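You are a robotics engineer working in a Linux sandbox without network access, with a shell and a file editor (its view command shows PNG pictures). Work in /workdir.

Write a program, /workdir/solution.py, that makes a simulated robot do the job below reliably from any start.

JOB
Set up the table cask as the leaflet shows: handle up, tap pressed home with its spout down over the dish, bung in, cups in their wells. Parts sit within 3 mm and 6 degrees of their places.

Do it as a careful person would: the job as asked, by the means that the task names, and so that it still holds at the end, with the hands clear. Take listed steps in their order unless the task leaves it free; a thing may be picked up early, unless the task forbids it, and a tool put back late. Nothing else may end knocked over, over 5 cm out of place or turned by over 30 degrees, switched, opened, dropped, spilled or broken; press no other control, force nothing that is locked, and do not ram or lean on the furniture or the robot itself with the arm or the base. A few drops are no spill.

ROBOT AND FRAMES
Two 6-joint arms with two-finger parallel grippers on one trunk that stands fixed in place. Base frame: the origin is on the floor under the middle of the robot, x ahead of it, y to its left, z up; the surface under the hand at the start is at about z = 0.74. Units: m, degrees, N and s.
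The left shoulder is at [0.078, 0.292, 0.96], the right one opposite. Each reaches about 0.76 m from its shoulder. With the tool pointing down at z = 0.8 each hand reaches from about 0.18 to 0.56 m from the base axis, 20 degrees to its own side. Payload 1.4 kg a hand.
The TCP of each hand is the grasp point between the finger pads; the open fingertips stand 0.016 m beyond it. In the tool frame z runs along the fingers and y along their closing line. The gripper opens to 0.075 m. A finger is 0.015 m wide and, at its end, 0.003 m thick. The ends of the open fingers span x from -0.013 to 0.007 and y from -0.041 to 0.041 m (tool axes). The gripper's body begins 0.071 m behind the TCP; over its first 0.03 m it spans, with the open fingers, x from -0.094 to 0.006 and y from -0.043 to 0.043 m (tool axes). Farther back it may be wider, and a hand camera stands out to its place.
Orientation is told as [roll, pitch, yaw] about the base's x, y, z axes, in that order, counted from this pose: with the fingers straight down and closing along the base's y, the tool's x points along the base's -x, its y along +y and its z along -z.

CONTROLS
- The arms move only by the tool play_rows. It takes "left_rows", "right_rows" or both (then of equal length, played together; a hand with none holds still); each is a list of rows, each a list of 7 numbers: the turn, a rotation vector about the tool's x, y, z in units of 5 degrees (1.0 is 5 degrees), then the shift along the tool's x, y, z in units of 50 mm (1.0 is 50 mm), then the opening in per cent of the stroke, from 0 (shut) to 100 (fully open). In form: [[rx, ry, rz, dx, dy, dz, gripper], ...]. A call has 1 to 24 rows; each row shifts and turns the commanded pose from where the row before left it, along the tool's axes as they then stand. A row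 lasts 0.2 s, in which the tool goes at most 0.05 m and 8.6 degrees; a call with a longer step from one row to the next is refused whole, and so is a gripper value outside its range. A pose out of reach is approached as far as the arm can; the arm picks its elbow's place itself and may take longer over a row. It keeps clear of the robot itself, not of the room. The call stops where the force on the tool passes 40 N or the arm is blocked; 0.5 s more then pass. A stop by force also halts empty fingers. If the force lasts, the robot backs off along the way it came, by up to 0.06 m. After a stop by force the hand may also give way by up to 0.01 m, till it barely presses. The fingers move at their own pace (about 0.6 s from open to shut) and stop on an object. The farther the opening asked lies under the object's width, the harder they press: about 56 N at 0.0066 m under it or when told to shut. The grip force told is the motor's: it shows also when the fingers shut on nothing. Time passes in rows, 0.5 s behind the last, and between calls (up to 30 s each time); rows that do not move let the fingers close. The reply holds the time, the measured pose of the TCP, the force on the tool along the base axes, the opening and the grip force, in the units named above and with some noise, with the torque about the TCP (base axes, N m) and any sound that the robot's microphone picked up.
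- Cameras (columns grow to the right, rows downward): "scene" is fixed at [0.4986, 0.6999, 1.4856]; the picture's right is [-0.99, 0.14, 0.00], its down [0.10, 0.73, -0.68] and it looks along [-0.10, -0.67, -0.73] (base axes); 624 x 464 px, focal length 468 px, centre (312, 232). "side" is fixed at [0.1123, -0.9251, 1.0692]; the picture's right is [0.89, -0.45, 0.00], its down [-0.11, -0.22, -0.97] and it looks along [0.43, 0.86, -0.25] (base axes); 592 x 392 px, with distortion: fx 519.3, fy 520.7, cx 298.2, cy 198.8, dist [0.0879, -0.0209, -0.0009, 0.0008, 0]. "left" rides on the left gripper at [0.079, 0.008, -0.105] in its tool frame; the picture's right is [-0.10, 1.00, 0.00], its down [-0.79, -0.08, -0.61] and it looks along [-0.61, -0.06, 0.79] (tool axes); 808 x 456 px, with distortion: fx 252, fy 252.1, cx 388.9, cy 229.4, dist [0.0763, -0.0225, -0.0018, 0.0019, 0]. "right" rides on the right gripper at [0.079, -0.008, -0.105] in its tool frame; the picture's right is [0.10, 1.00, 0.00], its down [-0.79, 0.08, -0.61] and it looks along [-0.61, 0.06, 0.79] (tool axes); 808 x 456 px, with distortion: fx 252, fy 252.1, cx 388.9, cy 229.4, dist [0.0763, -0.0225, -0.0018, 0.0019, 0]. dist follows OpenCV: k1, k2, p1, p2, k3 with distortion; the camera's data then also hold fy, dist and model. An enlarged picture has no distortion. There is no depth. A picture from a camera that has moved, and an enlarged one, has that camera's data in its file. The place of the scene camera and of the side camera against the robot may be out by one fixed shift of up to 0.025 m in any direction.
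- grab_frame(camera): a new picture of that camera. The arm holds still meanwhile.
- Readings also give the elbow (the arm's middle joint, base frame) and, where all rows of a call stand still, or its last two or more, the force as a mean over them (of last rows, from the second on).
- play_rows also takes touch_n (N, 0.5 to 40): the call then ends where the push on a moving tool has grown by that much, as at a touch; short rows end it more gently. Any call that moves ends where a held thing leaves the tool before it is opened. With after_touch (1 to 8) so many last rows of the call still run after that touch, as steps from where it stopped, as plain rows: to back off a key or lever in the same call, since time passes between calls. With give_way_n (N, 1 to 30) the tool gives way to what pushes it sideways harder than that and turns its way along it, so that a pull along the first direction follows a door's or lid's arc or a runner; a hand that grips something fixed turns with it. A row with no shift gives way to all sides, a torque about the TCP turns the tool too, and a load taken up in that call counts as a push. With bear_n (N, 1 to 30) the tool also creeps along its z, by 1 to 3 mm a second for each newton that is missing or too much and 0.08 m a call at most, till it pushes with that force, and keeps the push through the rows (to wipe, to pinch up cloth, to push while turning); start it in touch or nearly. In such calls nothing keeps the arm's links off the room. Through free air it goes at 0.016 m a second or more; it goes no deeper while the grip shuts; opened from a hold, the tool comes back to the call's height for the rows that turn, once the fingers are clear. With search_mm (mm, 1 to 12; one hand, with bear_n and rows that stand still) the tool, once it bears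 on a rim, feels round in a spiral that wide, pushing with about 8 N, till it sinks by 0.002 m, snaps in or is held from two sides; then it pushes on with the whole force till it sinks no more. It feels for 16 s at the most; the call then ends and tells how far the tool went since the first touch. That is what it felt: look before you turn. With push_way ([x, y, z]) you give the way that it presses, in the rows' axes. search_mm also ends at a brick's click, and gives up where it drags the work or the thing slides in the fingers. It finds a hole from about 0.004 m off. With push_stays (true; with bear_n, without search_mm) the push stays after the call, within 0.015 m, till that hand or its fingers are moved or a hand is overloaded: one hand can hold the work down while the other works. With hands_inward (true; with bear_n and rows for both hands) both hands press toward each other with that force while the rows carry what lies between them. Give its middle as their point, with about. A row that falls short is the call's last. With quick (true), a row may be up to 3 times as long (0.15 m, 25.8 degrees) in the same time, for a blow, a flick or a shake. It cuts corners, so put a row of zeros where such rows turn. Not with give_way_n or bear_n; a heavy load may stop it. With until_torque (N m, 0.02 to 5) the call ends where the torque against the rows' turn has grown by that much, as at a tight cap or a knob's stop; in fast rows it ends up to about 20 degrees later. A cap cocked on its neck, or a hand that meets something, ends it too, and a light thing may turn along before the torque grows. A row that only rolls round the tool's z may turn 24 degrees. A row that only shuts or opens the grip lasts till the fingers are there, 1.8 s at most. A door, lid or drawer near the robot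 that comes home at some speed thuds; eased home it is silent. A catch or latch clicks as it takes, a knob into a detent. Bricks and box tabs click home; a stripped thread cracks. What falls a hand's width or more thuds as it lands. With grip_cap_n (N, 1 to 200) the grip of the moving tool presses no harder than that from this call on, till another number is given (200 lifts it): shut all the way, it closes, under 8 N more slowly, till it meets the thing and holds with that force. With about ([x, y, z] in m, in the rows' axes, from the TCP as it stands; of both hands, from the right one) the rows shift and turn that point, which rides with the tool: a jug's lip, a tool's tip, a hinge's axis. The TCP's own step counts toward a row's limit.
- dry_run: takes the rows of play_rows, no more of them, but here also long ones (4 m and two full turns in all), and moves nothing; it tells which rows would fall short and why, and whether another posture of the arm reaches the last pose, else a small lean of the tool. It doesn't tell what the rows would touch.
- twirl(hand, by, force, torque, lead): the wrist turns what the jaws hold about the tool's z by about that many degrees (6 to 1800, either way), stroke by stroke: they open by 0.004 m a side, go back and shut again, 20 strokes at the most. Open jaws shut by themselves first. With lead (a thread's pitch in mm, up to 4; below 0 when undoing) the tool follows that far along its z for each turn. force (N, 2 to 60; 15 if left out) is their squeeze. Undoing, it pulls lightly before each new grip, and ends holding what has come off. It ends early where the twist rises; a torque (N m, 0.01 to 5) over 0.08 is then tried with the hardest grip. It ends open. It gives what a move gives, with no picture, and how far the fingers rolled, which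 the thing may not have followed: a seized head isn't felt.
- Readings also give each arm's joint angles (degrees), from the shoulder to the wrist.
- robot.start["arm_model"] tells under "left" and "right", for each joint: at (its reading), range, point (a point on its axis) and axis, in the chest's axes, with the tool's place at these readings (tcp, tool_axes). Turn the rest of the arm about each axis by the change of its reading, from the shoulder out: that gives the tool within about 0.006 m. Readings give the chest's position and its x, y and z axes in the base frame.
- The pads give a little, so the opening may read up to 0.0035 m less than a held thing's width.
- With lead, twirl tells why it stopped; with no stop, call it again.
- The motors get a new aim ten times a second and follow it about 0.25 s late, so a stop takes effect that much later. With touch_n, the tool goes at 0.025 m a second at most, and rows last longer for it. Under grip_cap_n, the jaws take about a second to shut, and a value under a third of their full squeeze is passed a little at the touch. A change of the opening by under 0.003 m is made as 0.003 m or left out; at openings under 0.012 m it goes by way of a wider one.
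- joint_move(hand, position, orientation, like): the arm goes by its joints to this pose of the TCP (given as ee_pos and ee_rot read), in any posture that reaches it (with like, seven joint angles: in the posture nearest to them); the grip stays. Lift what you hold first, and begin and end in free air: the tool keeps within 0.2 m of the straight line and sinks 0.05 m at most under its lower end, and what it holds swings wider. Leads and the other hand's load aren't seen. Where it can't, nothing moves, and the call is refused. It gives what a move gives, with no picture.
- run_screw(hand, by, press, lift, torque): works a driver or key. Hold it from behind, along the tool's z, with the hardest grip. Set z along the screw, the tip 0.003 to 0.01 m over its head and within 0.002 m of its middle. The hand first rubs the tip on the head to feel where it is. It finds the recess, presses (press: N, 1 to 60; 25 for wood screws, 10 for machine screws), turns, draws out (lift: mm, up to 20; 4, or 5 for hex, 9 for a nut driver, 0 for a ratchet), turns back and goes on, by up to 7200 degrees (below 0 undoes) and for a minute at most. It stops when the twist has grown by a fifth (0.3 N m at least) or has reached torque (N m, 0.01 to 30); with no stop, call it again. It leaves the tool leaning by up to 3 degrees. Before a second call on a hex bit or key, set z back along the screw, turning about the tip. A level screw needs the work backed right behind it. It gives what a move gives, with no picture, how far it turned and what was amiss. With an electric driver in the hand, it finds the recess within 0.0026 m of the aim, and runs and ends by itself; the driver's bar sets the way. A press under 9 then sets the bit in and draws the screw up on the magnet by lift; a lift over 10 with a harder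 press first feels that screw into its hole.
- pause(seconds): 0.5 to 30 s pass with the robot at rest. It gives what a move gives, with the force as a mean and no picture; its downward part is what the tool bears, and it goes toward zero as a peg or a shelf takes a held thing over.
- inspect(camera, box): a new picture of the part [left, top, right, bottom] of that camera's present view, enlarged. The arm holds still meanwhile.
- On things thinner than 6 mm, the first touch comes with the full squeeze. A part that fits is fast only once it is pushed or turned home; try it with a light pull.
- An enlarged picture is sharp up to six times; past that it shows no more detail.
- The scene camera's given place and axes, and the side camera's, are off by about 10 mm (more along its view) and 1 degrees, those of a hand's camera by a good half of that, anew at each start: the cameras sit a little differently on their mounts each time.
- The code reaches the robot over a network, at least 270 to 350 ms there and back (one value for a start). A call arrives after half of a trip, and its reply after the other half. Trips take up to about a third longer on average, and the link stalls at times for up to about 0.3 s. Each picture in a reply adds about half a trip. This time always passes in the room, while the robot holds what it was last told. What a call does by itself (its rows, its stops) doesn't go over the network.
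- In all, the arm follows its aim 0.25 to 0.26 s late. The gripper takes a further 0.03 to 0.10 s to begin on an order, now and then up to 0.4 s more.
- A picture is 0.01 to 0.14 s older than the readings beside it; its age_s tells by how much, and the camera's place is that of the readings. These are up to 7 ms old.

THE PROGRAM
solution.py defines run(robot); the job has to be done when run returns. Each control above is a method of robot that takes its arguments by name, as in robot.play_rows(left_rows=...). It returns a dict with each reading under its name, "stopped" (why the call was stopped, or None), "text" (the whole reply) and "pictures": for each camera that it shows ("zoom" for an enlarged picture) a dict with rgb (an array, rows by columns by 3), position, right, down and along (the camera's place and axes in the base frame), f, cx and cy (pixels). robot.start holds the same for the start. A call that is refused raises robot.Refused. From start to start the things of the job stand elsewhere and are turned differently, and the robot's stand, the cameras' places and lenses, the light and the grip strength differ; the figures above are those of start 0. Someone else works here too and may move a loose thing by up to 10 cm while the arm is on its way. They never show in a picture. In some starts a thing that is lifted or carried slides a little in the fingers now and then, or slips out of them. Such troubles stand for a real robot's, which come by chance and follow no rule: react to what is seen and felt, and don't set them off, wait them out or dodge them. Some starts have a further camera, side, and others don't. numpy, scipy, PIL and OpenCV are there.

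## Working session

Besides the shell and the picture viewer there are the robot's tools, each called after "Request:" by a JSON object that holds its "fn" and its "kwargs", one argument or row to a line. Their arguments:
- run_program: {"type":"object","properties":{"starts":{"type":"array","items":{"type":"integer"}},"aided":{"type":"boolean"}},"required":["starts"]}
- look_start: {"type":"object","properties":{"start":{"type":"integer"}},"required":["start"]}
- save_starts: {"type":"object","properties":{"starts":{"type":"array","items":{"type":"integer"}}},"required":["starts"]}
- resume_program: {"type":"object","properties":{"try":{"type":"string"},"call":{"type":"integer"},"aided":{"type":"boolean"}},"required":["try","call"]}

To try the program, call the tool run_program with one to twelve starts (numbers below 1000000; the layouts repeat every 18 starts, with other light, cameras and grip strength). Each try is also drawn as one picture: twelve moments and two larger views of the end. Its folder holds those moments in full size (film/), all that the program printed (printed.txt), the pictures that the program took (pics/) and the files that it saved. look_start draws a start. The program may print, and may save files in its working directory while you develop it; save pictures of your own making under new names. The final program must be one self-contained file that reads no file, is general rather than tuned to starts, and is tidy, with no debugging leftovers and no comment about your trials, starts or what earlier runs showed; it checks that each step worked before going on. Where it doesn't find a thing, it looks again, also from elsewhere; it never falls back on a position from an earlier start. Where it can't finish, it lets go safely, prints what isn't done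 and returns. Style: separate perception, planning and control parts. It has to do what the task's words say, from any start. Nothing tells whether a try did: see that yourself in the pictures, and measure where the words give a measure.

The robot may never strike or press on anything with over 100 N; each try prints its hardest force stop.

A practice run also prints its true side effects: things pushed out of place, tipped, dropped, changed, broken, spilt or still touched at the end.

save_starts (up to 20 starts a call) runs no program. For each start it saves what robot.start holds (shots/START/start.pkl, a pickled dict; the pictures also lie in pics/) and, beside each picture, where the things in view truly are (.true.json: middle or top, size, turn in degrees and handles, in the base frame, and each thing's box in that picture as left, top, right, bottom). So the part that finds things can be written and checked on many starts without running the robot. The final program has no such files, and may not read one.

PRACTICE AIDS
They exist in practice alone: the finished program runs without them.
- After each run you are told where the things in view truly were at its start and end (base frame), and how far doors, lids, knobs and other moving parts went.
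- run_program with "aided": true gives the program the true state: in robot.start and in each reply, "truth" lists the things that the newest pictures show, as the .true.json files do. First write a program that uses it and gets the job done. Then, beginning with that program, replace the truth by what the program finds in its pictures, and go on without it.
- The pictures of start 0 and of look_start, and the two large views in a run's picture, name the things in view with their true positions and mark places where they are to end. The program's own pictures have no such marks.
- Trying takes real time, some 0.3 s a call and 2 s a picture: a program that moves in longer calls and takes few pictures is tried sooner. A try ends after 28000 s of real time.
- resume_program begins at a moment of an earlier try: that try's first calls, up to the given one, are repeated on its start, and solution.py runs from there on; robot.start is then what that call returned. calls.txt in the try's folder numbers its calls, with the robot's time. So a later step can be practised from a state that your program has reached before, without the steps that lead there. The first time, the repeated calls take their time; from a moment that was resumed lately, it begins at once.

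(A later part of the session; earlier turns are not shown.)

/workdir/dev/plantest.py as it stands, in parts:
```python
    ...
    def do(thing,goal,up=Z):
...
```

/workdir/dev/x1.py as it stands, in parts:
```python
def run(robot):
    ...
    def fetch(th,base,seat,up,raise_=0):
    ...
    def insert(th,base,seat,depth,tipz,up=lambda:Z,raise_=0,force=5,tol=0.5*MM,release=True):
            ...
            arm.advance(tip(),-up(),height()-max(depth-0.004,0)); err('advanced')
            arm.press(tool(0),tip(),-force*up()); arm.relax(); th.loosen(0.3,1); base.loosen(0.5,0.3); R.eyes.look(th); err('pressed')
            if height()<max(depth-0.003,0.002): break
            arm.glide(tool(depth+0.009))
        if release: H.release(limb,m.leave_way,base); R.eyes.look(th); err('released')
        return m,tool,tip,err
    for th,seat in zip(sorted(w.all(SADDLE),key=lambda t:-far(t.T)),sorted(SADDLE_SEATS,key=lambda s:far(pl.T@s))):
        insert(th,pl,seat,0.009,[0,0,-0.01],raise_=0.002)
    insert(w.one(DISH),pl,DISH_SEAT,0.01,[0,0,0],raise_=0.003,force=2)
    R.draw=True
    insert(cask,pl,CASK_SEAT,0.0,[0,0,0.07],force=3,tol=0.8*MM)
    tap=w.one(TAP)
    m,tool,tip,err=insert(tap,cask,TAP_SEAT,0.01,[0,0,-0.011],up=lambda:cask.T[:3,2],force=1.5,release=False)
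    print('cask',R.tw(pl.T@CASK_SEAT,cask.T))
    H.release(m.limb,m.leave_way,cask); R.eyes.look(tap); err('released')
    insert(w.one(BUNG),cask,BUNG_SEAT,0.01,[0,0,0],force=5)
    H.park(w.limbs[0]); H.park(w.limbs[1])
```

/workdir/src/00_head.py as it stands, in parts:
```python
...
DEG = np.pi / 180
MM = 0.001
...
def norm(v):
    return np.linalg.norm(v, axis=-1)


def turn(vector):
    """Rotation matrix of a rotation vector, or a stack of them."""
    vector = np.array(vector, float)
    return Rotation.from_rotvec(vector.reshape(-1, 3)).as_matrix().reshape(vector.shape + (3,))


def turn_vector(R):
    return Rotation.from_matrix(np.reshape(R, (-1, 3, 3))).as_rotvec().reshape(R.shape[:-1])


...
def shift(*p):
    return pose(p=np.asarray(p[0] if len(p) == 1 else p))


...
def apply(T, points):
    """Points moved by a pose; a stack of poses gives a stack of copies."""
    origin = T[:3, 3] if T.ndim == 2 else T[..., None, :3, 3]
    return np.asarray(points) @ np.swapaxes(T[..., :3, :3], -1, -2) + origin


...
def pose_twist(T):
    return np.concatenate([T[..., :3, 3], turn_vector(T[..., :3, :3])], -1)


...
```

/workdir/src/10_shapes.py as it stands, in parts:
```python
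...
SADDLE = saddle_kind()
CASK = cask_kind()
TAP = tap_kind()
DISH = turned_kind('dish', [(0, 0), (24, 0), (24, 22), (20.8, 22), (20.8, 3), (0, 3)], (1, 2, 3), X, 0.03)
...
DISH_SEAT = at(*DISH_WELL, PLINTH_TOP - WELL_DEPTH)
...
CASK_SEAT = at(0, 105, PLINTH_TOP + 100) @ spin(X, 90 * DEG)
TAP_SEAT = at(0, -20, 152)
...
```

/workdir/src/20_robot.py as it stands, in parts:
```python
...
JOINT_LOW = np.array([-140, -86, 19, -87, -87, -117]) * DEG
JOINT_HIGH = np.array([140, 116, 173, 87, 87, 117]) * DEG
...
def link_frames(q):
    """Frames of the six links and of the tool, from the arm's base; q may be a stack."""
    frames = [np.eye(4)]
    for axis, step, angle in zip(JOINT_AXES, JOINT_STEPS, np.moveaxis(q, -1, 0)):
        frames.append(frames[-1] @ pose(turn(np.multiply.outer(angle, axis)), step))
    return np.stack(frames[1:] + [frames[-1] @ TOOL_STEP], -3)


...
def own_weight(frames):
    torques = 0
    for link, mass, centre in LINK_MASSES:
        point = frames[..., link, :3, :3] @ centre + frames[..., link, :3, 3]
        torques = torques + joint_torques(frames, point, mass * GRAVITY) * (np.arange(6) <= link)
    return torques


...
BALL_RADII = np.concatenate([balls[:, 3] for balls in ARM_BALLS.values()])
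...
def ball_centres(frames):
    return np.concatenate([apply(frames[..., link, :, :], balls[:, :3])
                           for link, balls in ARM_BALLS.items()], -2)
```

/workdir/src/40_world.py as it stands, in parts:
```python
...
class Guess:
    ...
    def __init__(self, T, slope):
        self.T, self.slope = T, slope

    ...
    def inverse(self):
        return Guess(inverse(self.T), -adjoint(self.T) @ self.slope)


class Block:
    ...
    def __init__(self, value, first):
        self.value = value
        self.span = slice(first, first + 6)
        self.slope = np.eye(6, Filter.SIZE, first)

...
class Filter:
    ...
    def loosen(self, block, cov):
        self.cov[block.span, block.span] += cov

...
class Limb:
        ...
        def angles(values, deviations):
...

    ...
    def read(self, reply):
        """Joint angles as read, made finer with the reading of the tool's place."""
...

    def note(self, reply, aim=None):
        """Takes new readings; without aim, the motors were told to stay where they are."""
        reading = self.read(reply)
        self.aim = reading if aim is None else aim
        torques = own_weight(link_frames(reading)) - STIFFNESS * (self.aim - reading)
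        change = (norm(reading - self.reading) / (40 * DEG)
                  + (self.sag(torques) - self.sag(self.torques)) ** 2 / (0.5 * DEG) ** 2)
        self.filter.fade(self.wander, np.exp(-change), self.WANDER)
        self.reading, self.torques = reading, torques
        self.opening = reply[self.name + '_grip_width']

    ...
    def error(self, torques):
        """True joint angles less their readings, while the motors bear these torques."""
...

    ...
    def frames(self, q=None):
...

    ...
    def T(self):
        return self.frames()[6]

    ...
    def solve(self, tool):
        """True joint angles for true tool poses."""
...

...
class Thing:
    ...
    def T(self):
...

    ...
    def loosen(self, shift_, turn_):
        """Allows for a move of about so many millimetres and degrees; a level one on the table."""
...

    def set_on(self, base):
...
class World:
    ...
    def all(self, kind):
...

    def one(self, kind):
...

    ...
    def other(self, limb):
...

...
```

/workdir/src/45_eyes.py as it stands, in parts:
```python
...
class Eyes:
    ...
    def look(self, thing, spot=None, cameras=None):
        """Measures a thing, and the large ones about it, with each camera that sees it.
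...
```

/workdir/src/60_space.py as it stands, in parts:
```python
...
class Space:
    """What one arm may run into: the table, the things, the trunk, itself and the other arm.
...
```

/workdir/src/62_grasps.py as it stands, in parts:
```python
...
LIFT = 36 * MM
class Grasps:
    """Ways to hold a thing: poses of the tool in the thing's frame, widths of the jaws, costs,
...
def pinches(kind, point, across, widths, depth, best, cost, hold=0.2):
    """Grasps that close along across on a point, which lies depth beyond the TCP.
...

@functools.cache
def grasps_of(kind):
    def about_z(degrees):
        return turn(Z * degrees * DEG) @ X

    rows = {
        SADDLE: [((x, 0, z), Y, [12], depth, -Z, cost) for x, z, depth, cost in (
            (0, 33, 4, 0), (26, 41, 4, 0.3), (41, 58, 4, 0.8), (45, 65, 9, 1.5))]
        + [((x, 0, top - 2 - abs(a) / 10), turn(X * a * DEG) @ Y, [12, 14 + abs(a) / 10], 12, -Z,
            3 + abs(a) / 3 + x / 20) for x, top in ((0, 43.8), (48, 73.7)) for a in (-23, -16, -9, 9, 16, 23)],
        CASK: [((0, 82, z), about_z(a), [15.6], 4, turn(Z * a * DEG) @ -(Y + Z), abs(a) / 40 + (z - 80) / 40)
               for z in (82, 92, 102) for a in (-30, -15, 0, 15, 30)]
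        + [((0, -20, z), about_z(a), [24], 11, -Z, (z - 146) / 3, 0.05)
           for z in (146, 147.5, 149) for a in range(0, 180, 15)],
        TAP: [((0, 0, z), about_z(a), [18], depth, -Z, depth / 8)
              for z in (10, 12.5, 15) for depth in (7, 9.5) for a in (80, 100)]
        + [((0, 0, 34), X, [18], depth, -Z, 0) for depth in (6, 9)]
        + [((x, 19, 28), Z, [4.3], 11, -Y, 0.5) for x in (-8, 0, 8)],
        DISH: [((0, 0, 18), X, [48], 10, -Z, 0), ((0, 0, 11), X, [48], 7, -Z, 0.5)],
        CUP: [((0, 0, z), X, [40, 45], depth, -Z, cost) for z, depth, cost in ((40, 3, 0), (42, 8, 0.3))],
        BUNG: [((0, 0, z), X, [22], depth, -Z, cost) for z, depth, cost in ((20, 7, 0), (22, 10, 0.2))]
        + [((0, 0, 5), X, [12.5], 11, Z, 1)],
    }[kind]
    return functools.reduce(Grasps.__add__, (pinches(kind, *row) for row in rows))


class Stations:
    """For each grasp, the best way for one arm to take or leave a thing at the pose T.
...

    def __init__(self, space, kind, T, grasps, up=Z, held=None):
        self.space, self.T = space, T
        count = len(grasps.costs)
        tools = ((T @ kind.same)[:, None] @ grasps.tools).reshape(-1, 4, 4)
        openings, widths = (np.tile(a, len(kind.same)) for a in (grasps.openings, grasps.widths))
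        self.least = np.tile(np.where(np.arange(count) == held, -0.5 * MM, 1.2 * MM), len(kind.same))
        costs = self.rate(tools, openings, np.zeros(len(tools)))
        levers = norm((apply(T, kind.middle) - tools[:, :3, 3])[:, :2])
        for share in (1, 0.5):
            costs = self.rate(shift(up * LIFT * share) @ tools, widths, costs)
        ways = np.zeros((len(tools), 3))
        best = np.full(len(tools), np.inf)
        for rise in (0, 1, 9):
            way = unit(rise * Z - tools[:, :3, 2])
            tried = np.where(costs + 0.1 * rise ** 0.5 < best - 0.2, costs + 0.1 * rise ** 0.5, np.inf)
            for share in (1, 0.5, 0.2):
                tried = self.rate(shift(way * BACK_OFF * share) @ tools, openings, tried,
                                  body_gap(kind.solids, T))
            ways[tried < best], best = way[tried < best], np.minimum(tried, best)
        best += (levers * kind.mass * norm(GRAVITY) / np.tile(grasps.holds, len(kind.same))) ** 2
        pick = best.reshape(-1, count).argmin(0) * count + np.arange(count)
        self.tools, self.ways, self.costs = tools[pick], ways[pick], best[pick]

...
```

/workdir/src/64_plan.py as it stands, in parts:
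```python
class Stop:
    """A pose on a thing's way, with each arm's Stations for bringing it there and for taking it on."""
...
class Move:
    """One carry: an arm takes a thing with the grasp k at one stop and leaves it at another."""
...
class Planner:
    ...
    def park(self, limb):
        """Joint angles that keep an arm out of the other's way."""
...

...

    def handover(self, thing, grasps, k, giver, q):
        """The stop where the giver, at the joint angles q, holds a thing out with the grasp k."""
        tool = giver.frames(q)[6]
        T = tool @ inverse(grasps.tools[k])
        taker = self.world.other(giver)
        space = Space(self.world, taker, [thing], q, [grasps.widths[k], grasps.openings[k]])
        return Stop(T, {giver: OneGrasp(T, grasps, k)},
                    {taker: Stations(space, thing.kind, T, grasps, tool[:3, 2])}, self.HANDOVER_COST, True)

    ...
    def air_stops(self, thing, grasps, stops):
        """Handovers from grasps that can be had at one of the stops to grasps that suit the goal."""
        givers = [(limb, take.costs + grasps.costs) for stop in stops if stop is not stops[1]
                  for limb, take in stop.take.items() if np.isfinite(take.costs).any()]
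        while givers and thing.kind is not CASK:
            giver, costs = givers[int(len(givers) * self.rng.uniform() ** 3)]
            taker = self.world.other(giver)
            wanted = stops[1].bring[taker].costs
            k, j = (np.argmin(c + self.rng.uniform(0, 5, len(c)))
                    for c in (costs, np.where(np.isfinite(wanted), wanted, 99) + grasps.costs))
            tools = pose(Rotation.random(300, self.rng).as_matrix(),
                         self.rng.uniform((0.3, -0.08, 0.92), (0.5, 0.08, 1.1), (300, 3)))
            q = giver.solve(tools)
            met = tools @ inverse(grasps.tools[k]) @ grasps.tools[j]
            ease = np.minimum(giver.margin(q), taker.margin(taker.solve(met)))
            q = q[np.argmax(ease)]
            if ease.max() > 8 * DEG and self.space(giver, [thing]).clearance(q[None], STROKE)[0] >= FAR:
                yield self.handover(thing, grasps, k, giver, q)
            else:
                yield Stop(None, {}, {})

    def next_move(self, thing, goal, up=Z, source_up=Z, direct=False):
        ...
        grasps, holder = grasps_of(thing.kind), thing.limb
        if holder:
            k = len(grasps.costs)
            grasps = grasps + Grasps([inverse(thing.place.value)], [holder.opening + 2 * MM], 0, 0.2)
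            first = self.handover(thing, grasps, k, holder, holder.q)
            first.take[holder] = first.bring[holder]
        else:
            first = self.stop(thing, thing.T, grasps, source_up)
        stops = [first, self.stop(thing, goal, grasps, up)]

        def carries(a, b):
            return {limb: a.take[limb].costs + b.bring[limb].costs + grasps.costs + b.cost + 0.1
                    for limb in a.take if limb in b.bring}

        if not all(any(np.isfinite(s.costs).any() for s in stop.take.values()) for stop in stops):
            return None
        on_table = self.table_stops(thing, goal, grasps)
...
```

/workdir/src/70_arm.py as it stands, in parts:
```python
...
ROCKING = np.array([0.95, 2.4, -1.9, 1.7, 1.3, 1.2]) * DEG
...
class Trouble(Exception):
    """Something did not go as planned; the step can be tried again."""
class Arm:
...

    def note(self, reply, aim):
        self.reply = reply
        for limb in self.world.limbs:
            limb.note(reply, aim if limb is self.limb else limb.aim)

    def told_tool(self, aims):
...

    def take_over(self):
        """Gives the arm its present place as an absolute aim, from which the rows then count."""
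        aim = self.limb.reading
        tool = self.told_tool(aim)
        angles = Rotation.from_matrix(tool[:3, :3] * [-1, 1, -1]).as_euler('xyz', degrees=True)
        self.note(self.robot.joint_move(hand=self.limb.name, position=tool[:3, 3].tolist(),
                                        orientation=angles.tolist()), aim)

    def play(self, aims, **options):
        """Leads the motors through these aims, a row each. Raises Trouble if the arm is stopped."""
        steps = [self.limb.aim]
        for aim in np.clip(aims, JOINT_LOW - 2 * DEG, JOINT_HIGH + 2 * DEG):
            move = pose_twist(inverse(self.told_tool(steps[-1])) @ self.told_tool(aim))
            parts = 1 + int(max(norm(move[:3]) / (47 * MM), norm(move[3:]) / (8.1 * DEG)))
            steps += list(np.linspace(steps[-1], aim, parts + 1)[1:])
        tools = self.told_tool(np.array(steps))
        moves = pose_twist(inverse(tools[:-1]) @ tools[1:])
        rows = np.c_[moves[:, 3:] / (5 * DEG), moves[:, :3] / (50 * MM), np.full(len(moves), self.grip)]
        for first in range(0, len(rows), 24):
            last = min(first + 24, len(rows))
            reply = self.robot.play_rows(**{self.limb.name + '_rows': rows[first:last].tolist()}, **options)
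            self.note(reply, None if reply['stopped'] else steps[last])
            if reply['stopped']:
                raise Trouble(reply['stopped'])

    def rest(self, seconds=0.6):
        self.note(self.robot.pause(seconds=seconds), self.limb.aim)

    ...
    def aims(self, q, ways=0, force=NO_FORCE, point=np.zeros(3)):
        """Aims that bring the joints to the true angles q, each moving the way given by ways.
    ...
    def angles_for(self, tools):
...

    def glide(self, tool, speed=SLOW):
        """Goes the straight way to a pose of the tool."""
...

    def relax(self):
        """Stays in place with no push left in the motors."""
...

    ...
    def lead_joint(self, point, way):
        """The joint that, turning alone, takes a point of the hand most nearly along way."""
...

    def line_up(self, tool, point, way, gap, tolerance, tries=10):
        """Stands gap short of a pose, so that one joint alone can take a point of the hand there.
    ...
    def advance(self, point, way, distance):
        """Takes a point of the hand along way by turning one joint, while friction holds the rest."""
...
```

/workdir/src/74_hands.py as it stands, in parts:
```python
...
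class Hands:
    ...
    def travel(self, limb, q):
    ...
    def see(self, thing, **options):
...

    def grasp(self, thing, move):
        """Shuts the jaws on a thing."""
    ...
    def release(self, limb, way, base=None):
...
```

View /tmp/m2.png

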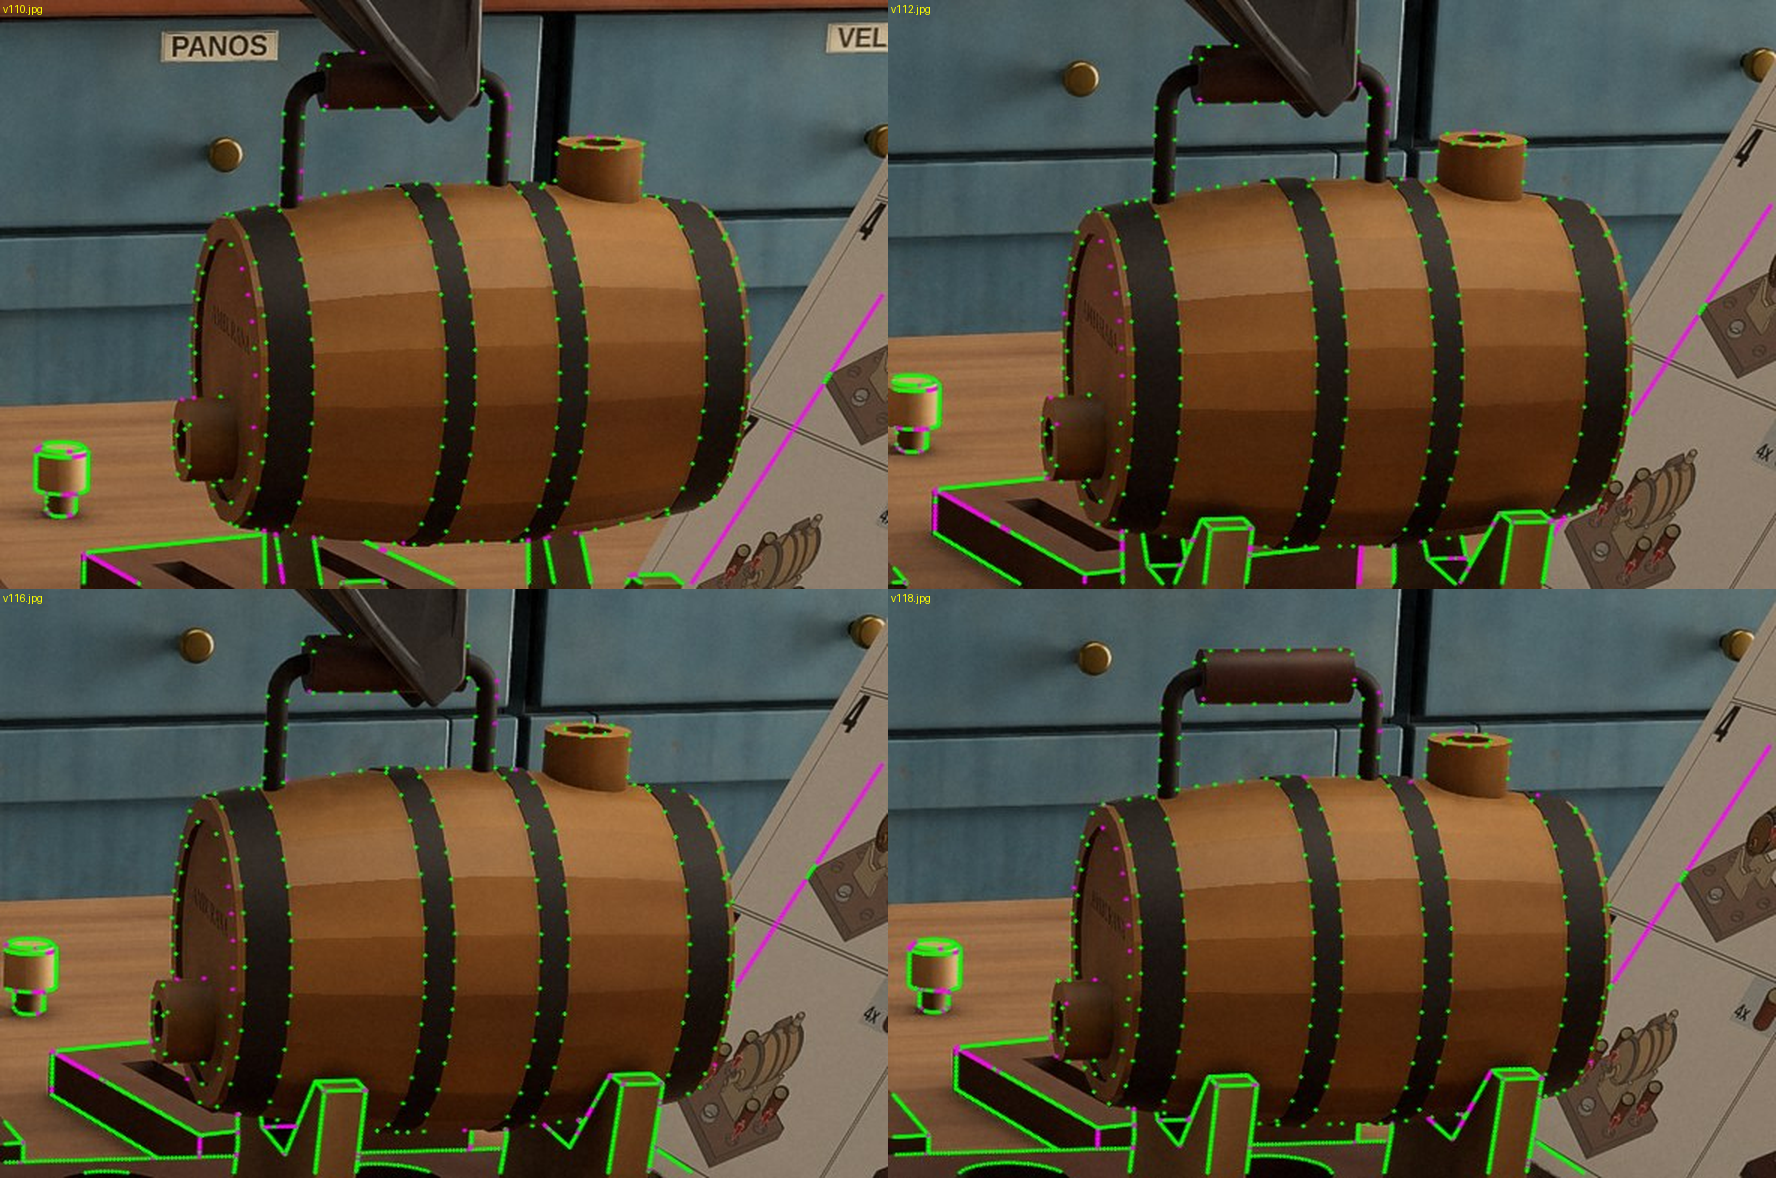

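```bash
cd /workdir
python - <<'E'
p='/workdir/src/62_grasps.py'; s=open(p).read()
s=s.replace('''        TAP: [((0, 0, z), about_z(a), [18], depth, -Z, depth / 8)
              for z in (10, 12.5, 15) for depth in (7, 9.5) for a in (80, 100)]
        + [((0, 0, 34), X, [18], depth, -Z, 0) for depth in (6, 9)]
''','''        TAP: [((0, 0, z), about_z(a), [18], depth, -Z, depth / 8)
              for z in (10, 13) for depth in (7, 9.5) for a in (30, 45, 60, 80, 100, 120, 135, 150)]
        + [((0, 0, 34), about_z(a), [18], depth, -Z, abs(a) / 30) for depth in (6, 9) for a in (-30, -15, 0, 15, 30)]
''')
s=s.replace('''@functools.cache
def grasps_of(kind):
    def about_z(degrees):
        return turn(Z * degrees * DEG) @ X

''','''def about_z(degrees):
    return turn(Z * degrees * DEG) @ X


@functools.cache
def cask_holds():
    """Grasps by which a hand holds the seated cask against the tap."""
    rows = [((0, y, 32), turn(Y * a * DEG) @ X, [24], 11, -Y, (y - 56) / 3) for y in (57, 59) for a in range(0, 180, 15)]
    rows += [((0, 82, z), about_z(a), [15.6], 4, turn(Z * a * DEG) @ -Y, 5 + abs(a) / 30 + (z - 78) / 10)
             for z in (78, 86) for a in (-45, -30, -15, 0, 15, 30, 45)]
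    return functools.reduce(Grasps.__add__, (pinches(CASK, *row) for row in rows))


@functools.cache
def grasps_of(kind):
''')
s=s.replace("def __init__(self, space, kind, T, grasps, up=Z, held=None):","def __init__(self, space, kind, T, grasps, up=Z, held=None, lift=LIFT):").replace("shift(up * LIFT * share)","shift(up * lift * share)")
open(p,'w').write(s)

p='/workdir/src/64_plan.py'; s=open(p).read()
s=s.replace('''    def handover(self,''','''    def hold(self, limb, tap):
        """The Move by which an arm takes hold of the seated cask, well away from the tap's place."""
        cask, grasps = self.world.one(CASK), cask_holds()
        stations = Stations(self.space(limb, [cask, tap]), CASK, cask.T, grasps, lift=0)
        k = np.flatnonzero(np.isfinite(stations.costs))
        if not len(k):
            return None
        balls = ball_centres(limb.frames(limb.solve(stations.tools[k])))
        room = (norm(balls - apply(cask.T @ TAP_SEAT, [0, 0.03, 0.12])) - BALL_RADII).min(1)
        costs = stations.costs[k] + grasps.costs[k] + 60 * np.maximum(0.16 - room, 0)
        stop = Stop(cask.T, {limb: stations}, {limb: stations})
        return Move(limb, grasps, k[costs.argmin()], stop, stop, True, costs.min())

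    def pressed_stop(self, tap, T, grasps, up):
        """The stop where one arm has the tap by its barrel while the other holds the cask."""
        stations = {}
        for limb in self.world.limbs:
            hold = self.hold(self.world.other(limb), tap)
            if hold:
                space = Space(self.world, limb, [tap], hold.limb.solve(hold.goal @ hold.grasp), [hold.width])
                stations[limb] = Stations(space, TAP, T, grasps, up, len(grasps.costs) - 1 if limb is tap.limb else None)
                stations[limb].costs += np.where(grasps.widths > 14 * MM, hold.cost, np.inf)
        return Stop(T, stations, stations)

    def handover(self,''')
s=s.replace("stops = [first, self.stop(thing, goal, grasps, up)]","stops = [first, (self.pressed_stop if thing.kind is TAP else self.stop)(thing, goal, grasps, up)]")
s=s.replace('''            wanted = stops[1].bring[taker].costs
''','''            wanted = stops[1].bring[taker].costs if taker in stops[1].bring else np.zeros(len(costs))
''')
open(p,'w').write(s)

p='/workdir/src/70_arm.py'; s=open(p).read()
a=s.index('    def play(self, aims'); b=s.index("    def rest(")
s=s[:a]+'''    def rows(self, aims):
        """The rows that lead from the present aim through these."""
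        tools = self.told_tool(np.r_[[self.limb.aim], aims])
        moves = pose_twist(inverse(tools[:-1]) @ tools[1:])
        return np.c_[moves[:, 3:] / (5 * DEG), moves[:, :3] / (50 * MM), np.full(len(moves), self.grip)]

    def play(self, aims, partner=None, partner_aims=None, **options):
        """Leads the motors through these aims, a row each. Raises Trouble if the arm is stopped.

        The other arm, if given as partner, goes through aims of its own in the same rows.
        """
        arms = [self, partner] if partner else [self]
        paths = np.clip([aims, partner_aims] if partner else [aims], JOINT_LOW - 2 * DEG, JOINT_HIGH + 2 * DEG)
        steps = [np.array([arm.limb.aim for arm in arms])]
        for step in np.swapaxes(paths, 0, 1):
            move = pose_twist(inverse(self.told_tool(steps[-1])) @ self.told_tool(step))
            parts = 1 + int(max(norm(move[:, :3]).max() / (47 * MM), norm(move[:, 3:]).max() / (8.1 * DEG)))
            steps += list(np.linspace(steps[-1], step, parts + 1)[1:])
        for first in range(1, len(steps), 24):
            part = dict(zip(arms, np.swapaxes(steps[first:first + 24], 0, 1)))
            rows = {arm.limb.name + '_rows': arm.rows(part[arm]).tolist() for arm in arms}
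            reply = self.robot.play_rows(**rows, **options)
            for arm in arms:
                arm.limb.aim = arm.limb.read(reply) if reply['stopped'] else part[arm][-1]
            self.note(reply)
            if reply['stopped']:
                raise Trouble(reply['stopped'])

'''+s[b:]
s=s.replace('''    def note(self, reply, aim):
        self.reply = reply
        for limb in self.world.limbs:
            limb.note(reply, aim if limb is self.limb else limb.aim)
''','''    def note(self, reply):
        self.reply = reply
        for limb in self.world.limbs:
            limb.note(reply)
''')
s=s.replace('''        aim = self.limb.reading
        tool = self.told_tool(aim)''','''        self.limb.aim = self.limb.reading
        tool = self.told_tool(self.limb.aim)''').replace("orientation=angles.tolist()), aim)","orientation=angles.tolist()))")
s=s.replace("self.note(self.robot.pause(seconds=seconds), self.limb.aim)","self.note(self.robot.pause(seconds=seconds))")
open(p,'w').write(s)
p='/workdir/src/40_world.py'; s=open(p).read()
s=s.replace('''    def note(self, reply, aim=None):
        """Takes new readings; without aim, the motors were told to stay where they are."""
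        reading = self.read(reply)
        self.aim = reading if aim is None else aim
''','''    def note(self, reply):
        reading = self.read(reply)
''')
open(p,'w').write(s)

p='/workdir/dev/x1.py'; s=open(p).read()
a=s.index("    insert(w.one(DISH)")
s=s[:a]+'''    insert(cask,pl,CASK_SEAT,0.0,[0,0,0.07],force=3,tol=0.8*MM)
    R.draw=True
    tap=w.one(TAP); up=lambda:cask.T[:3,2]
    m=fetch(tap,cask,TAP_SEAT,up); limb=m.limb; arm=H.arms[limb]
    hold=P.hold(w.other(limb),tap); print('hold',hold.cost,hold.width,hold.grasp[:3,3]/MM,hold.grasp[:3,2],hold.grasp[:3,1])
    H.park(limb); H.grasp(cask,hold); B=H.arms[hold.limb]; cask.loosen(1,1); H.see(cask)
    p=apply(hold.grasp,[-0.002,0,0.009]); lever=(p[1]+0.02)/(0.112-p[2]); qB=hold.limb.q
    def held(F):
        D=min(3+F*lever,26); return B.aims(qB,0,-D*Z+up()*min(F,D/lever),np.array([0,0,0.009]))
    tool=lambda h: shift(up()*h)@cask.T@TAP_SEAT@inverse(tap.place.value)
    tip=lambda: apply(tap.place.value,[0,0,-0.011])
    def err(tag): print('  ',R.n,tag,'tap',(pose_twist(inverse(cask.T@TAP_SEAT)@tap.T)/np.repeat([MM,DEG],3)).round(1),'cask',(pose_twist(inverse(pl.T@CASK_SEAT)@cask.T)/np.repeat([MM,DEG],3)).round(1),'saddles',[round(turn_vector((inverse(pl.T)@x.T)[:3,:3]@(np.eye(3) if (inverse(pl.T)@x.T)[0,0]>0 else np.diag([-1,-1,1])))[0]/DEG,1) for x in w.all(SADDLE)],'F',arm.reply[limb.name+'_contact_force'],arm.reply[hold.limb.name+'_contact_force'],[l for l in arm.reply['text'].split('\\n') if 'ound' in l])
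    B.play([held(0)]*2)
    spot=(cask.T@TAP_SEAT)[:3,3]
    H.travel(limb,limb.solve(tool(LIFT))); H.see(tap,spot=spot); arm.glide(tool(0.018))
    for k in range(6):
        miss=arm.line_up(tool(0.01),tip(),-up(),0.008,0.5*MM); H.see(tap,spot=spot); after=arm.line_up(tool(0.01),tip(),-up(),0.008,0.5*MM,0)
        print(f'   line_up miss {miss/MM:.2f} seen {after/MM:.2f}',arm.lead_joint(tip(),-up()))
        if after<0.65*MM: break
    arm.advance(tip(),-up(),(inverse(cask.T@TAP_SEAT)@tap.T)[2,3]-0.009); cask.loosen(0.5,0.5); H.see(tap,spot=spot); err('advanced')
    for F in np.arange(2,31,2):
        h=(inverse(cask.T@TAP_SEAT)@tap.T)[2,3]
        q=arm.angles_for(tool(max(h-0.001,0))); mid=arm.aims(q,0,-F*up(),tip()); sw=np.array([0,0,1,1,-1,-1,1,1,-1,-1,0,0])[:,None]
        arm.play(mid+0.5*sw*ROCKING,B,[held(F)]*len(sw)); cask.loosen(0.5,0.5); tap.loosen(0.3,0.5); H.see(tap,spot=spot); err(F)
        if (inverse(cask.T@TAP_SEAT)@tap.T)[2,3]<0.0005 or norm((inverse(pl.T@CASK_SEAT)@cask.T)[:3,3])>0.012: break
    arm.play(np.linspace(limb.aim,arm.aims(limb.q),8),B,np.linspace(hold.limb.aim,held(0),8)); cask.loosen(0.5,0.5); H.see(tap,spot=spot); err('relaxed')
    H.release(limb,m.leave_way,cask); H.park(limb); B.relax(); H.release(hold.limb,hold.leave_way); H.park(hold.limb); cask.loosen(1,1); R.eyes.look(cask); R.eyes.look(tap); err('end')
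'''
open(p,'w').write(s)
E
python build.py dev/aid.py dev/x0.py dev/x1.py; python -c "import solution"; cat dev/plantest.py dev/load.py
```

```text
import sys,time; sys.path.insert(0,'/workdir/dev')
from load import *
globals().update(load(extra=['/workdir/dev/aid.py']))
rng=np.random.default_rng(1)
for n in map(int,sys.argv[1:]):
    st,tr=load_start(n); w=World(st); aid_world(w,tr,lambda th,G,t:G[rng.integers(len(G))]); P=Planner(w); pl=w.one(PLINTH).T
    print('== start',n,'plinth',pl[:2,3],round(yaw_of(pl)/DEG))
    far=lambda T:-norm(T[:2,3])
    def do(thing,goal,up=Z):
        s=''; t=time.time()
        for i in range(4):
            m=P.next_move(thing,goal,up)
            if m is None:
                s+=' NONE'; g=grasps_of(thing.kind)
                for T,u in ((thing.T,Z),(goal,up)):
                    for l in w.limbs:
                        S=Stations(P.space(l,[thing]),thing.kind,T,g,u); tools=((T@thing.kind.same)[:,None]@g.tools).reshape(-1,4,4); q=l.solve(tools); ok=l.margin(q)>0
                        op=np.tile(g.openings,len(thing.kind.same)); cl=S.space.clearance(q[ok],op[ok]) if ok.any() else np.zeros(1)
                        s+=f' [{l.name[0]} reach {ok.sum()} free {(cl>0.0012).sum()} best {cl.max()*1e3:.1f} ok {np.isfinite(S.costs).sum()}]'
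                s+=f' at {thing.T[:3,3]}'
                break
            a=thing.T@m.grasp; b=m.goal@m.grasp
            s+=f" | {m.limb.name[0]} c{m.cost:.1f} w{m.width*1e3:.0f} tilt {angle_between(a[:3,2],-Z)/DEG:.0f}>{angle_between(b[:3,2],-Z)/DEG:.0f} mar {m.limb.margin(m.limb.solve(a))/DEG:.0f},{m.limb.margin(m.limb.solve(b))/DEG:.0f}"
            if m.final: break
            s+=f" @{m.goal[:2,3].round(2)}"
            thing.put(m.goal,1,1)
            for l in w.limbs: l.reading=P.park(l)
            if m.in_air:
                l=m.limb; q=l.solve(m.goal@m.grasp); l.reading=q-l.error(q); l.opening=m.width-0.002; thing.take(l); s+='AIR'
        thing.put(goal,1,1); print(f'  {thing.kind.name:7}',s,f'({time.time()-t:.1f}s)')
    for th,seat in zip(sorted(w.all(SADDLE),key=lambda t:-far(t.T)),sorted([pl@s for s in SADDLE_SEATS],key=far)): do(th,seat)
    do(w.one(DISH),pl@DISH_SEAT); do(w.one(CASK),pl@CASK_SEAT); c=pl@CASK_SEAT
    do(w.one(TAP),c@TAP_SEAT,c[:3,2]); do(w.one(BUNG),c@BUNG_SEAT)
    left=w.all(CUP)
    for seat in sorted([pl@s for s in CUP_SEATS],key=far):
        th=min(left,key=lambda t:norm(t.T[:3,3]-seat[:3,3])); left.remove(th); do(th,seat)
import glob,sys,pickle,json,os
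def load(pattern='/workdir/src/*.py',upto=99,extra=()):
    ns={}
    for f in sorted(glob.glob(pattern)):
        if int(os.path.basename(f)[:2])<=upto: exec(compile(open(f).read(),f,'exec'),ns)
    for f in extra: exec(compile(open(f).read(),f,'exec'),ns)
    ns['np'].set_printoptions(precision=3,suppress=True,linewidth=170)
    return ns
```

```bash
cd /workdir; python - <<'E'
p='/workdir/dev/plantest.py'; s=open(p).read()
s=s.replace("for l in w.limbs: l.reading=P.park(l)","for l in w.limbs: setq(l,P.park(l))")
s=s.replace("l.reading=q-l.error(q); l.opening=m.width-0.002; thing.take(l)","setq(l,q); l.opening=m.width-0.002; thing.set_on(l)")
s=s.replace("rng=np.random.default_rng(1)\n","rng=np.random.default_rng(1)\ndef setq(l,q): l.torques=own_weight(link_frames(q)); l.aim=l.reading=q-l.error(l.torques)\n")
s=s.replace("do(th,seat)\n    do(w.one(DISH),pl@DISH_SEAT)","do(th,shift(0,0,.002)@seat)\n    do(w.one(DISH),shift(0,0,.003)@pl@DISH_SEAT)")
open(p,'w').write(s)
E
export OMP_NUM_THREADS=1; (timeout 560 python dev/plantest.py 0 1 2 3 4 5 6 7 8 > /tmp/p1.txt 2>&1 &  timeout 560 python dev/plantest.py 9 10 11 12 13 14 15 16 17 > /tmp/p2.txt 2>&1; wait); cat /tmp/p1.txt /tmp/p2.txt | grep -E "==|NONE|tap|rror|cask" | cut -c1-260
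```

```text
== start 0 plinth [ 0.5  -0.04] -90
  saddle   NONE [l reach 7 free 7 best 21.2 ok 0] [r reach 0 free 0 best 0.0 ok 0] [l reach 241 free 180 best 35.0 ok 165] [r reach 444 free 330 best 35.0 ok 321] at [0.637 0.176 0.757] (1.3s)
  cask     | r c25.5 w24 tilt 20>20 mar 23,46 @[ 0.37 -0.41] | r c4.8 w16 tilt 15>75 mar 27,49 (16.4s)
  tap      | r c23.3 w18 tilt 10>55 mar 7,45 @[0.46 0.05]AIR | l c8.0 w18 tilt 59>60 mar 56,42 (13.0s)
== start 1 plinth [0.506 0.059] -88
  saddle   NONE [l reach 0 free 0 best 0.0 ok 0] [r reach 0 free 0 best 0.0 ok 0] [l reach 480 free 385 best 35.0 ok 368] [r reach 230 free 178 best 35.0 ok 168] at [0.615 0.274 0.757] (1.3s)
  cask     | r c5.1 w16 tilt 5>85 mar 26,40 (1.0s)
  tap      | l c25.9 w4 tilt 28>30 mar 32,19 @[0.33 0.02]AIR | r c15.1 w18 tilt 77>80 mar 21,29 (21.0s)
  bung     NONE [l reach 103 free 0 best -13.9 ok 0] [r reach 46 free 0 best -39.6 ok 0] [l reach 136 free 59 best 7.3 ok 20] [r reach 94 free 29 best 7.0 ok 12] at [0.657 0.1   0.74 ] (0.6s)
== start 2 plinth [ 0.475 -0.004] -89
  saddle   NONE [l reach 0 free 0 best 0.0 ok 0] [r reach 0 free 0 best 0.0 ok 0] [l reach 272 free 198 best 35.0 ok 182] [r reach 293 free 180 best 35.0 ok 161] at [0.613 0.218 0.757] (0.8s)
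  saddle   NONE [l reach 0 free 0 best 0.0 ok 0] [r reach 0 free 0 best 0.0 ok 0] [l reach 308 free 247 best 35.0 ok 238] [r reach 378 free 318 best 35.0 ok 310] at [0.672 0.216 0.757] (1.3s)
  cask     | r c14.2 w16 tilt 25>25 mar 64,43 @[ 0.51 -0.3 ] | r c4.8 w16 tilt 45>45 mar 30,55 (9.0s)
  tap      | l c23.9 w18 tilt 10>33 mar 25,17 @[0.34 0.03]AIR | r c10.5 w18 tilt 75>70 mar 14,35 (9.6s)
== start 3 plinth [ 0.556 -0.056] -87
  cask     | r c14.9 w16 tilt 15>15 mar 32,28 @[ 0.46 -0.36] | r c4.6 w16 tilt 25>65 mar 31,61 (9.4s)
  tap      | l c30.8 w18 tilt 10>57 mar 4,43 @[0.41 0.03]AIR | r c14.3 w18 tilt 65>61 mar 42,42 (17.7s)
== start 4 plinth [0.475 0.111] -88
  saddle   NONE [l reach 0 free 0 best 0.0 ok 0] [r reach 0 free 0 best 0.0 ok 0] [l reach 583 free 480 best 35.0 ok 375] [r reach 191 free 139 best 35.0 ok 125] at [0.606 0.324 0.757] (1.6s)
  cask     | r c5.6 w16 tilt 35>60 mar 26,66 (1.0s)
  tap      NONE [l reach 306 free 0 best -6.8 ok 0] [r reach 131 free 0 best -12.1 ok 0] [l reach 151 free 63 best 27.3 ok 57] [r reach 106 free 37 best 27.3 ok 37] at [0.639 0.12  0.749] (1.3s)
== start 5 plinth [ 0.524 -0.149] -95
  cask     | r c24.5 w24 tilt 40>40 mar 22,54 @[ 0.44 -0.43] | r c4.4 w16 tilt 35>55 mar 40,64 (13.4s)
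  tap      | r c20.7 w18 tilt 10>91 mar 26,30 @[ 0.42 -0.  ]AIR | l c7.5 w18 tilt 84>60 mar 39,43 (12.0s)
== start 6 plinth [0.57  0.164] -93
  saddle   NONE [l reach 7 free 7 best 25.8 ok 0] [r reach 0 free 0 best 0.0 ok 0] [l reach 0 free 0 best 0.0 ok 0] [r reach 0 free 0 best 0.0 ok 0] at [0.595 0.38  0.757] (0.0s)
  saddle   NONE [l reach 0 free 0 best 0.0 ok 0] [r reach 0 free 0 best 0.0 ok 0] [l reach 397 free 371 best 35.0 ok 225] [r reach 99 free 23 best 35.0 ok 23] at [0.655 0.38  0.757] (0.9s)
  cask     | l c14.7 w16 tilt 55>55 mar 26,70 @[ 0.4  -0.28] | r c5.4 w16 tilt 5>85 mar 41,29 (8.5s)
  tap      | l c24.1 w18 tilt 2>74 mar 51,49 @[ 0.39 -0.03]AIR | r c11.2 w18 tilt 74>61 mar 45,45 (11.4s)
== start 7 plinth [0.477 0.088] -177
  saddle   NONE [l reach 0 free 0 best 0.0 ok 0] [r reach 0 free 0 best 0.0 ok 0] [l reach 233 free 204 best 35.0 ok 189] [r reach 226 free 197 best 35.0 ok 175] at [0.638 0.301 0.757] (1.2s)
  cask     | l c29.1 w24 tilt 80>80 mar 23,27 @[ 0.56 -0.12] | l c7.4 w16 tilt 35>56 mar 29,7 (21.8s)
  tap      | l c35.2 w4 tilt 22>22 mar 9,28 @[0.35 0.22] | r c23.8 w18 tilt 40>76 mar 51,31 @[ 0.37 -0.01]AIR | l c6.7 w18 tilt 48>50 mar 56,29 (27.8s)
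  cup      NONE [l reach 75 free 0 best -0.1 ok 0] [r reach 66 free 2 best 25.9 ok 0] [l reach 195 free 14 best 21.8 ok 13] [r reach 86 free 0 best -20.9 ok 0] at [0.688 0.006 0.74 ] (0.7s)
  cup      NONE [l reach 214 free 84 best 35.0 ok 20] [r reach 367 free 208 best 35.0 ok 22] [l reach 142 free 0 best -8.0 ok 0] [r reach 113 free 0 best -1.8 ok 0] at [ 0.419 -0.106  0.74 ] (2.0s)
== start 8 plinth [ 0.479 -0.049] -88
  cask     | r c24.7 w24 tilt 30>30 mar 27,55 @[ 0.38 -0.46] | r c4.4 w16 tilt 25>65 mar 42,54 (19.9s)
  tap      | l c30.9 w4 tilt 38>38 mar 22,60 @[0.55 0.38] | l c23.0 w18 tilt 10>56 mar 31,47 @[0.48 0.06]AIR | r c9.7 w18 tilt 85>70 mar 49,31 (29.0s)
== start 9 plinth [0.5  0.06] -90
  saddle   NONE [l reach 0 free 0 best 0.0 ok 0] [r reach 0 free 0 best 0.0 ok 0] [l reach 499 free 408 best 35.0 ok 376] [r reach 205 free 153 best 35.0 ok 153] at [0.607 0.296 0.757] (1.4s)
  cask     | r c24.1 w24 tilt 30>30 mar 24,39 @[ 0.34 -0.37] | r c4.5 w16 tilt 25>65 mar 46,45 (18.4s)
  tap      | l c29.9 w4 tilt 8>8 mar 42,45 @[0.36 0.25] | l c34.9 w4 tilt 8>8 mar 45,40 @[0.3  0.01] | l c25.8 w18 tilt 40>57 mar 35,45 @[0.32 0.05]AIR | r c8.3 w18 tilt 78>60 mar 19,40 (43.3s)
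== start 10 plinth [0.528 0.112] -175
  saddle   NONE [l reach 11 free 11 best 30.3 ok 0] [r reach 0 free 0 best 0.0 ok 0] [l reach 225 free 173 best 35.0 ok 172] [r reach 193 free 141 best 35.0 ok 140] at [0.594 0.323 0.757] (0.9s)
  cask     | r c17.0 w16 tilt 25>25 mar 24,46 @[ 0.46 -0.16] | l c6.0 w16 tilt 45>45 mar 57,9 (8.8s)
  tap      | l c28.4 w4 tilt 18>18 mar 33,31 @[0.32 0.36] | r c20.2 w4 tilt 48>74 mar 14,10 @[0.36 0.02]AIR | l c9.3 w18 tilt 18>71 mar 19,16 (20.3s)
  cup      NONE [l reach 318 free 194 best 35.0 ok 20] [r reach 408 free 269 best 35.0 ok 22] [l reach 118 free 0 best -13.9 ok 0] [r reach 80 free 0 best -15.9 ok 0] at [ 0.331 -0.112  0.74 ] (1.1s)
== start 11 plinth [0.451 0.183] -180
  saddle   NONE [l reach 0 free 0 best 0.0 ok 0] [r reach 0 free 0 best 0.0 ok 0] [l reach 288 free 260 best 35.0 ok 237] [r reach 193 free 141 best 35.0 ok 141] at [0.593 0.406 0.757] (1.0s)
  cask     | r c27.3 w24 tilt 30>30 mar 31,38 @[ 0.32 -0.02] | l c6.9 w16 tilt 25>65 mar 19,22 (13.5s)
  tap      | l c31.0 w4 tilt 18>18 mar 29,24 @[0.36 0.04] | r c24.2 w4 tilt 28>23 mar 66,11 @[ 0.37 -0.07]AIR | l c13.8 w18 tilt 86>61 mar 6,28 (32.4s)
  cup      NONE [l reach 329 free 194 best 35.0 ok 22] [r reach 403 free 251 best 35.0 ok 22] [l reach 276 free 2 best 2.3 ok 0] [r reach 97 free 0 best -3.4 ok 0] at [ 0.318 -0.098  0.74 ] (1.3s)
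== start 12 plinth [0.517 0.091] -97
  cask     | r c5.5 w16 tilt 5>85 mar 26,28 (1.0s)
  tap      | l c23.0 w18 tilt 10>73 mar 11,24 @[0.32 0.07]AIR | r c8.5 w18 tilt 51>70 mar 46,27 (11.3s)
== start 13 plinth [0.503 0.014] -94
  saddle   NONE [l reach 0 free 0 best 0.0 ok 0] [r reach 0 free 0 best 0.0 ok 0] [l reach 459 free 365 best 35.0 ok 333] [r reach 251 free 105 best 35.0 ok 104] at [0.605 0.23  0.757] (1.2s)
  cask     | r c14.1 w16 tilt 15>15 mar 57,37 @[ 0.39 -0.17] | r c4.5 w16 tilt 35>55 mar 42,51 (10.2s)
  tap      | r c32.2 w4 tilt 12>12 mar 57,60 @[ 0.3  -0.05] | r c24.4 w18 tilt 2>67 mar 44,30 @[0.33 0.03]AIR | l c11.5 w18 tilt 74>70 mar 18,40 (31.7s)
== start 14 plinth [0.541 0.08 ] -1
  cask     | r c14.5 w16 tilt 35>35 mar 74,60 @[ 0.55 -0.13] | r c5.5 w16 tilt 35>60 mar 30,56 (8.0s)
  tap      | l c21.2 w18 tilt 2>27 mar 27,25 @[0.41 0.04]AIR | r c7.9 w18 tilt 82>70 mar 16,24 (10.8s)
  cup      NONE [l reach 290 free 194 best 35.0 ok 21] [r reach 396 free 305 best 35.0 ok 22] [l reach 124 free 0 best -12.9 ok 0] [r reach 48 free 0 best -37.9 ok 0] at [ 0.354 -0.109  0.74 ] (1.3s)
  cup      NONE [l reach 33 free 0 best -0.9 ok 0] [r reach 346 free 267 best 35.0 ok 22] [l reach 101 free 0 best -17.3 ok 0] [r reach 84 free 2 best 7.6 ok 2] at [ 0.511 -0.274  0.74 ] (58.6s)
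== start 15 plinth [ 0.424 -0.024] 179
  cask     | r c25.2 w24 tilt 40>40 mar 24,51 @[ 0.61 -0.25] | r c7.2 w16 tilt 75>33 mar 20,20 (18.0s)
  tap      | l c28.9 w4 tilt 8>8 mar 37,48 @[0.36 0.24] | r c20.5 w4 tilt 38>54 mar 47,54 @[ 0.5 -0.1]AIR | l c10.2 w18 tilt 83>61 mar 19,8 (23.3s)
== start 16 plinth [0.451 0.114] -94
  saddle   NONE [l reach 0 free 0 best 0.0 ok 0] [r reach 0 free 0 best 0.0 ok 0] [l reach 630 free 547 best 35.0 ok 375] [r reach 196 free 114 best 35.0 ok 111] at [0.64  0.35  0.757] (1.7s)
  cask     | r c24.3 w24 tilt 40>40 mar 34,67 @[ 0.5  -0.14] | r c5.1 w16 tilt 35>55 mar 31,36 (16.6s)
  tap      | l c23.3 w18 tilt 10>47 mar 20,16 @[ 0.33 -0.01]AIR | r c9.4 w18 tilt 50>40 mar 25,6 (20.6s)
== start 17 plinth [0.477 0.048] -7
  saddle   NONE [l reach 0 free 0 best 0.0 ok 0] [r reach 0 free 0 best 0.0 ok 0] [l reach 237 free 208 best 35.0 ok 205] [r reach 225 free 173 best 35.0 ok 172] at [0.6   0.265 0.757] (1.1s)
  cask     | r c25.2 w24 tilt 20>20 mar 22,41 @[ 0.31 -0.24] | r c4.8 w16 tilt 15>75 mar 36,35 (21.6s)
  tap      | l c28.3 w4 tilt 38>38 mar 55,50 @[0.49 0.45] | l c19.4 w18 tilt 2>30 mar 34,27 @[0.39 0.  ]AIR | r c6.4 w18 tilt 65>60 mar 48,36 (40.6s)
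  cup      NONE [l reach 106 free 18 best 26.3 ok 4] [r reach 356 free 231 best 35.0 ok 20] [l reach 158 free 0 best -11.0 ok 0] [r reach 101 free 0 best -13.9 ok 0] at [ 0.471 -0.173  0.74 ] (1.1s)
```

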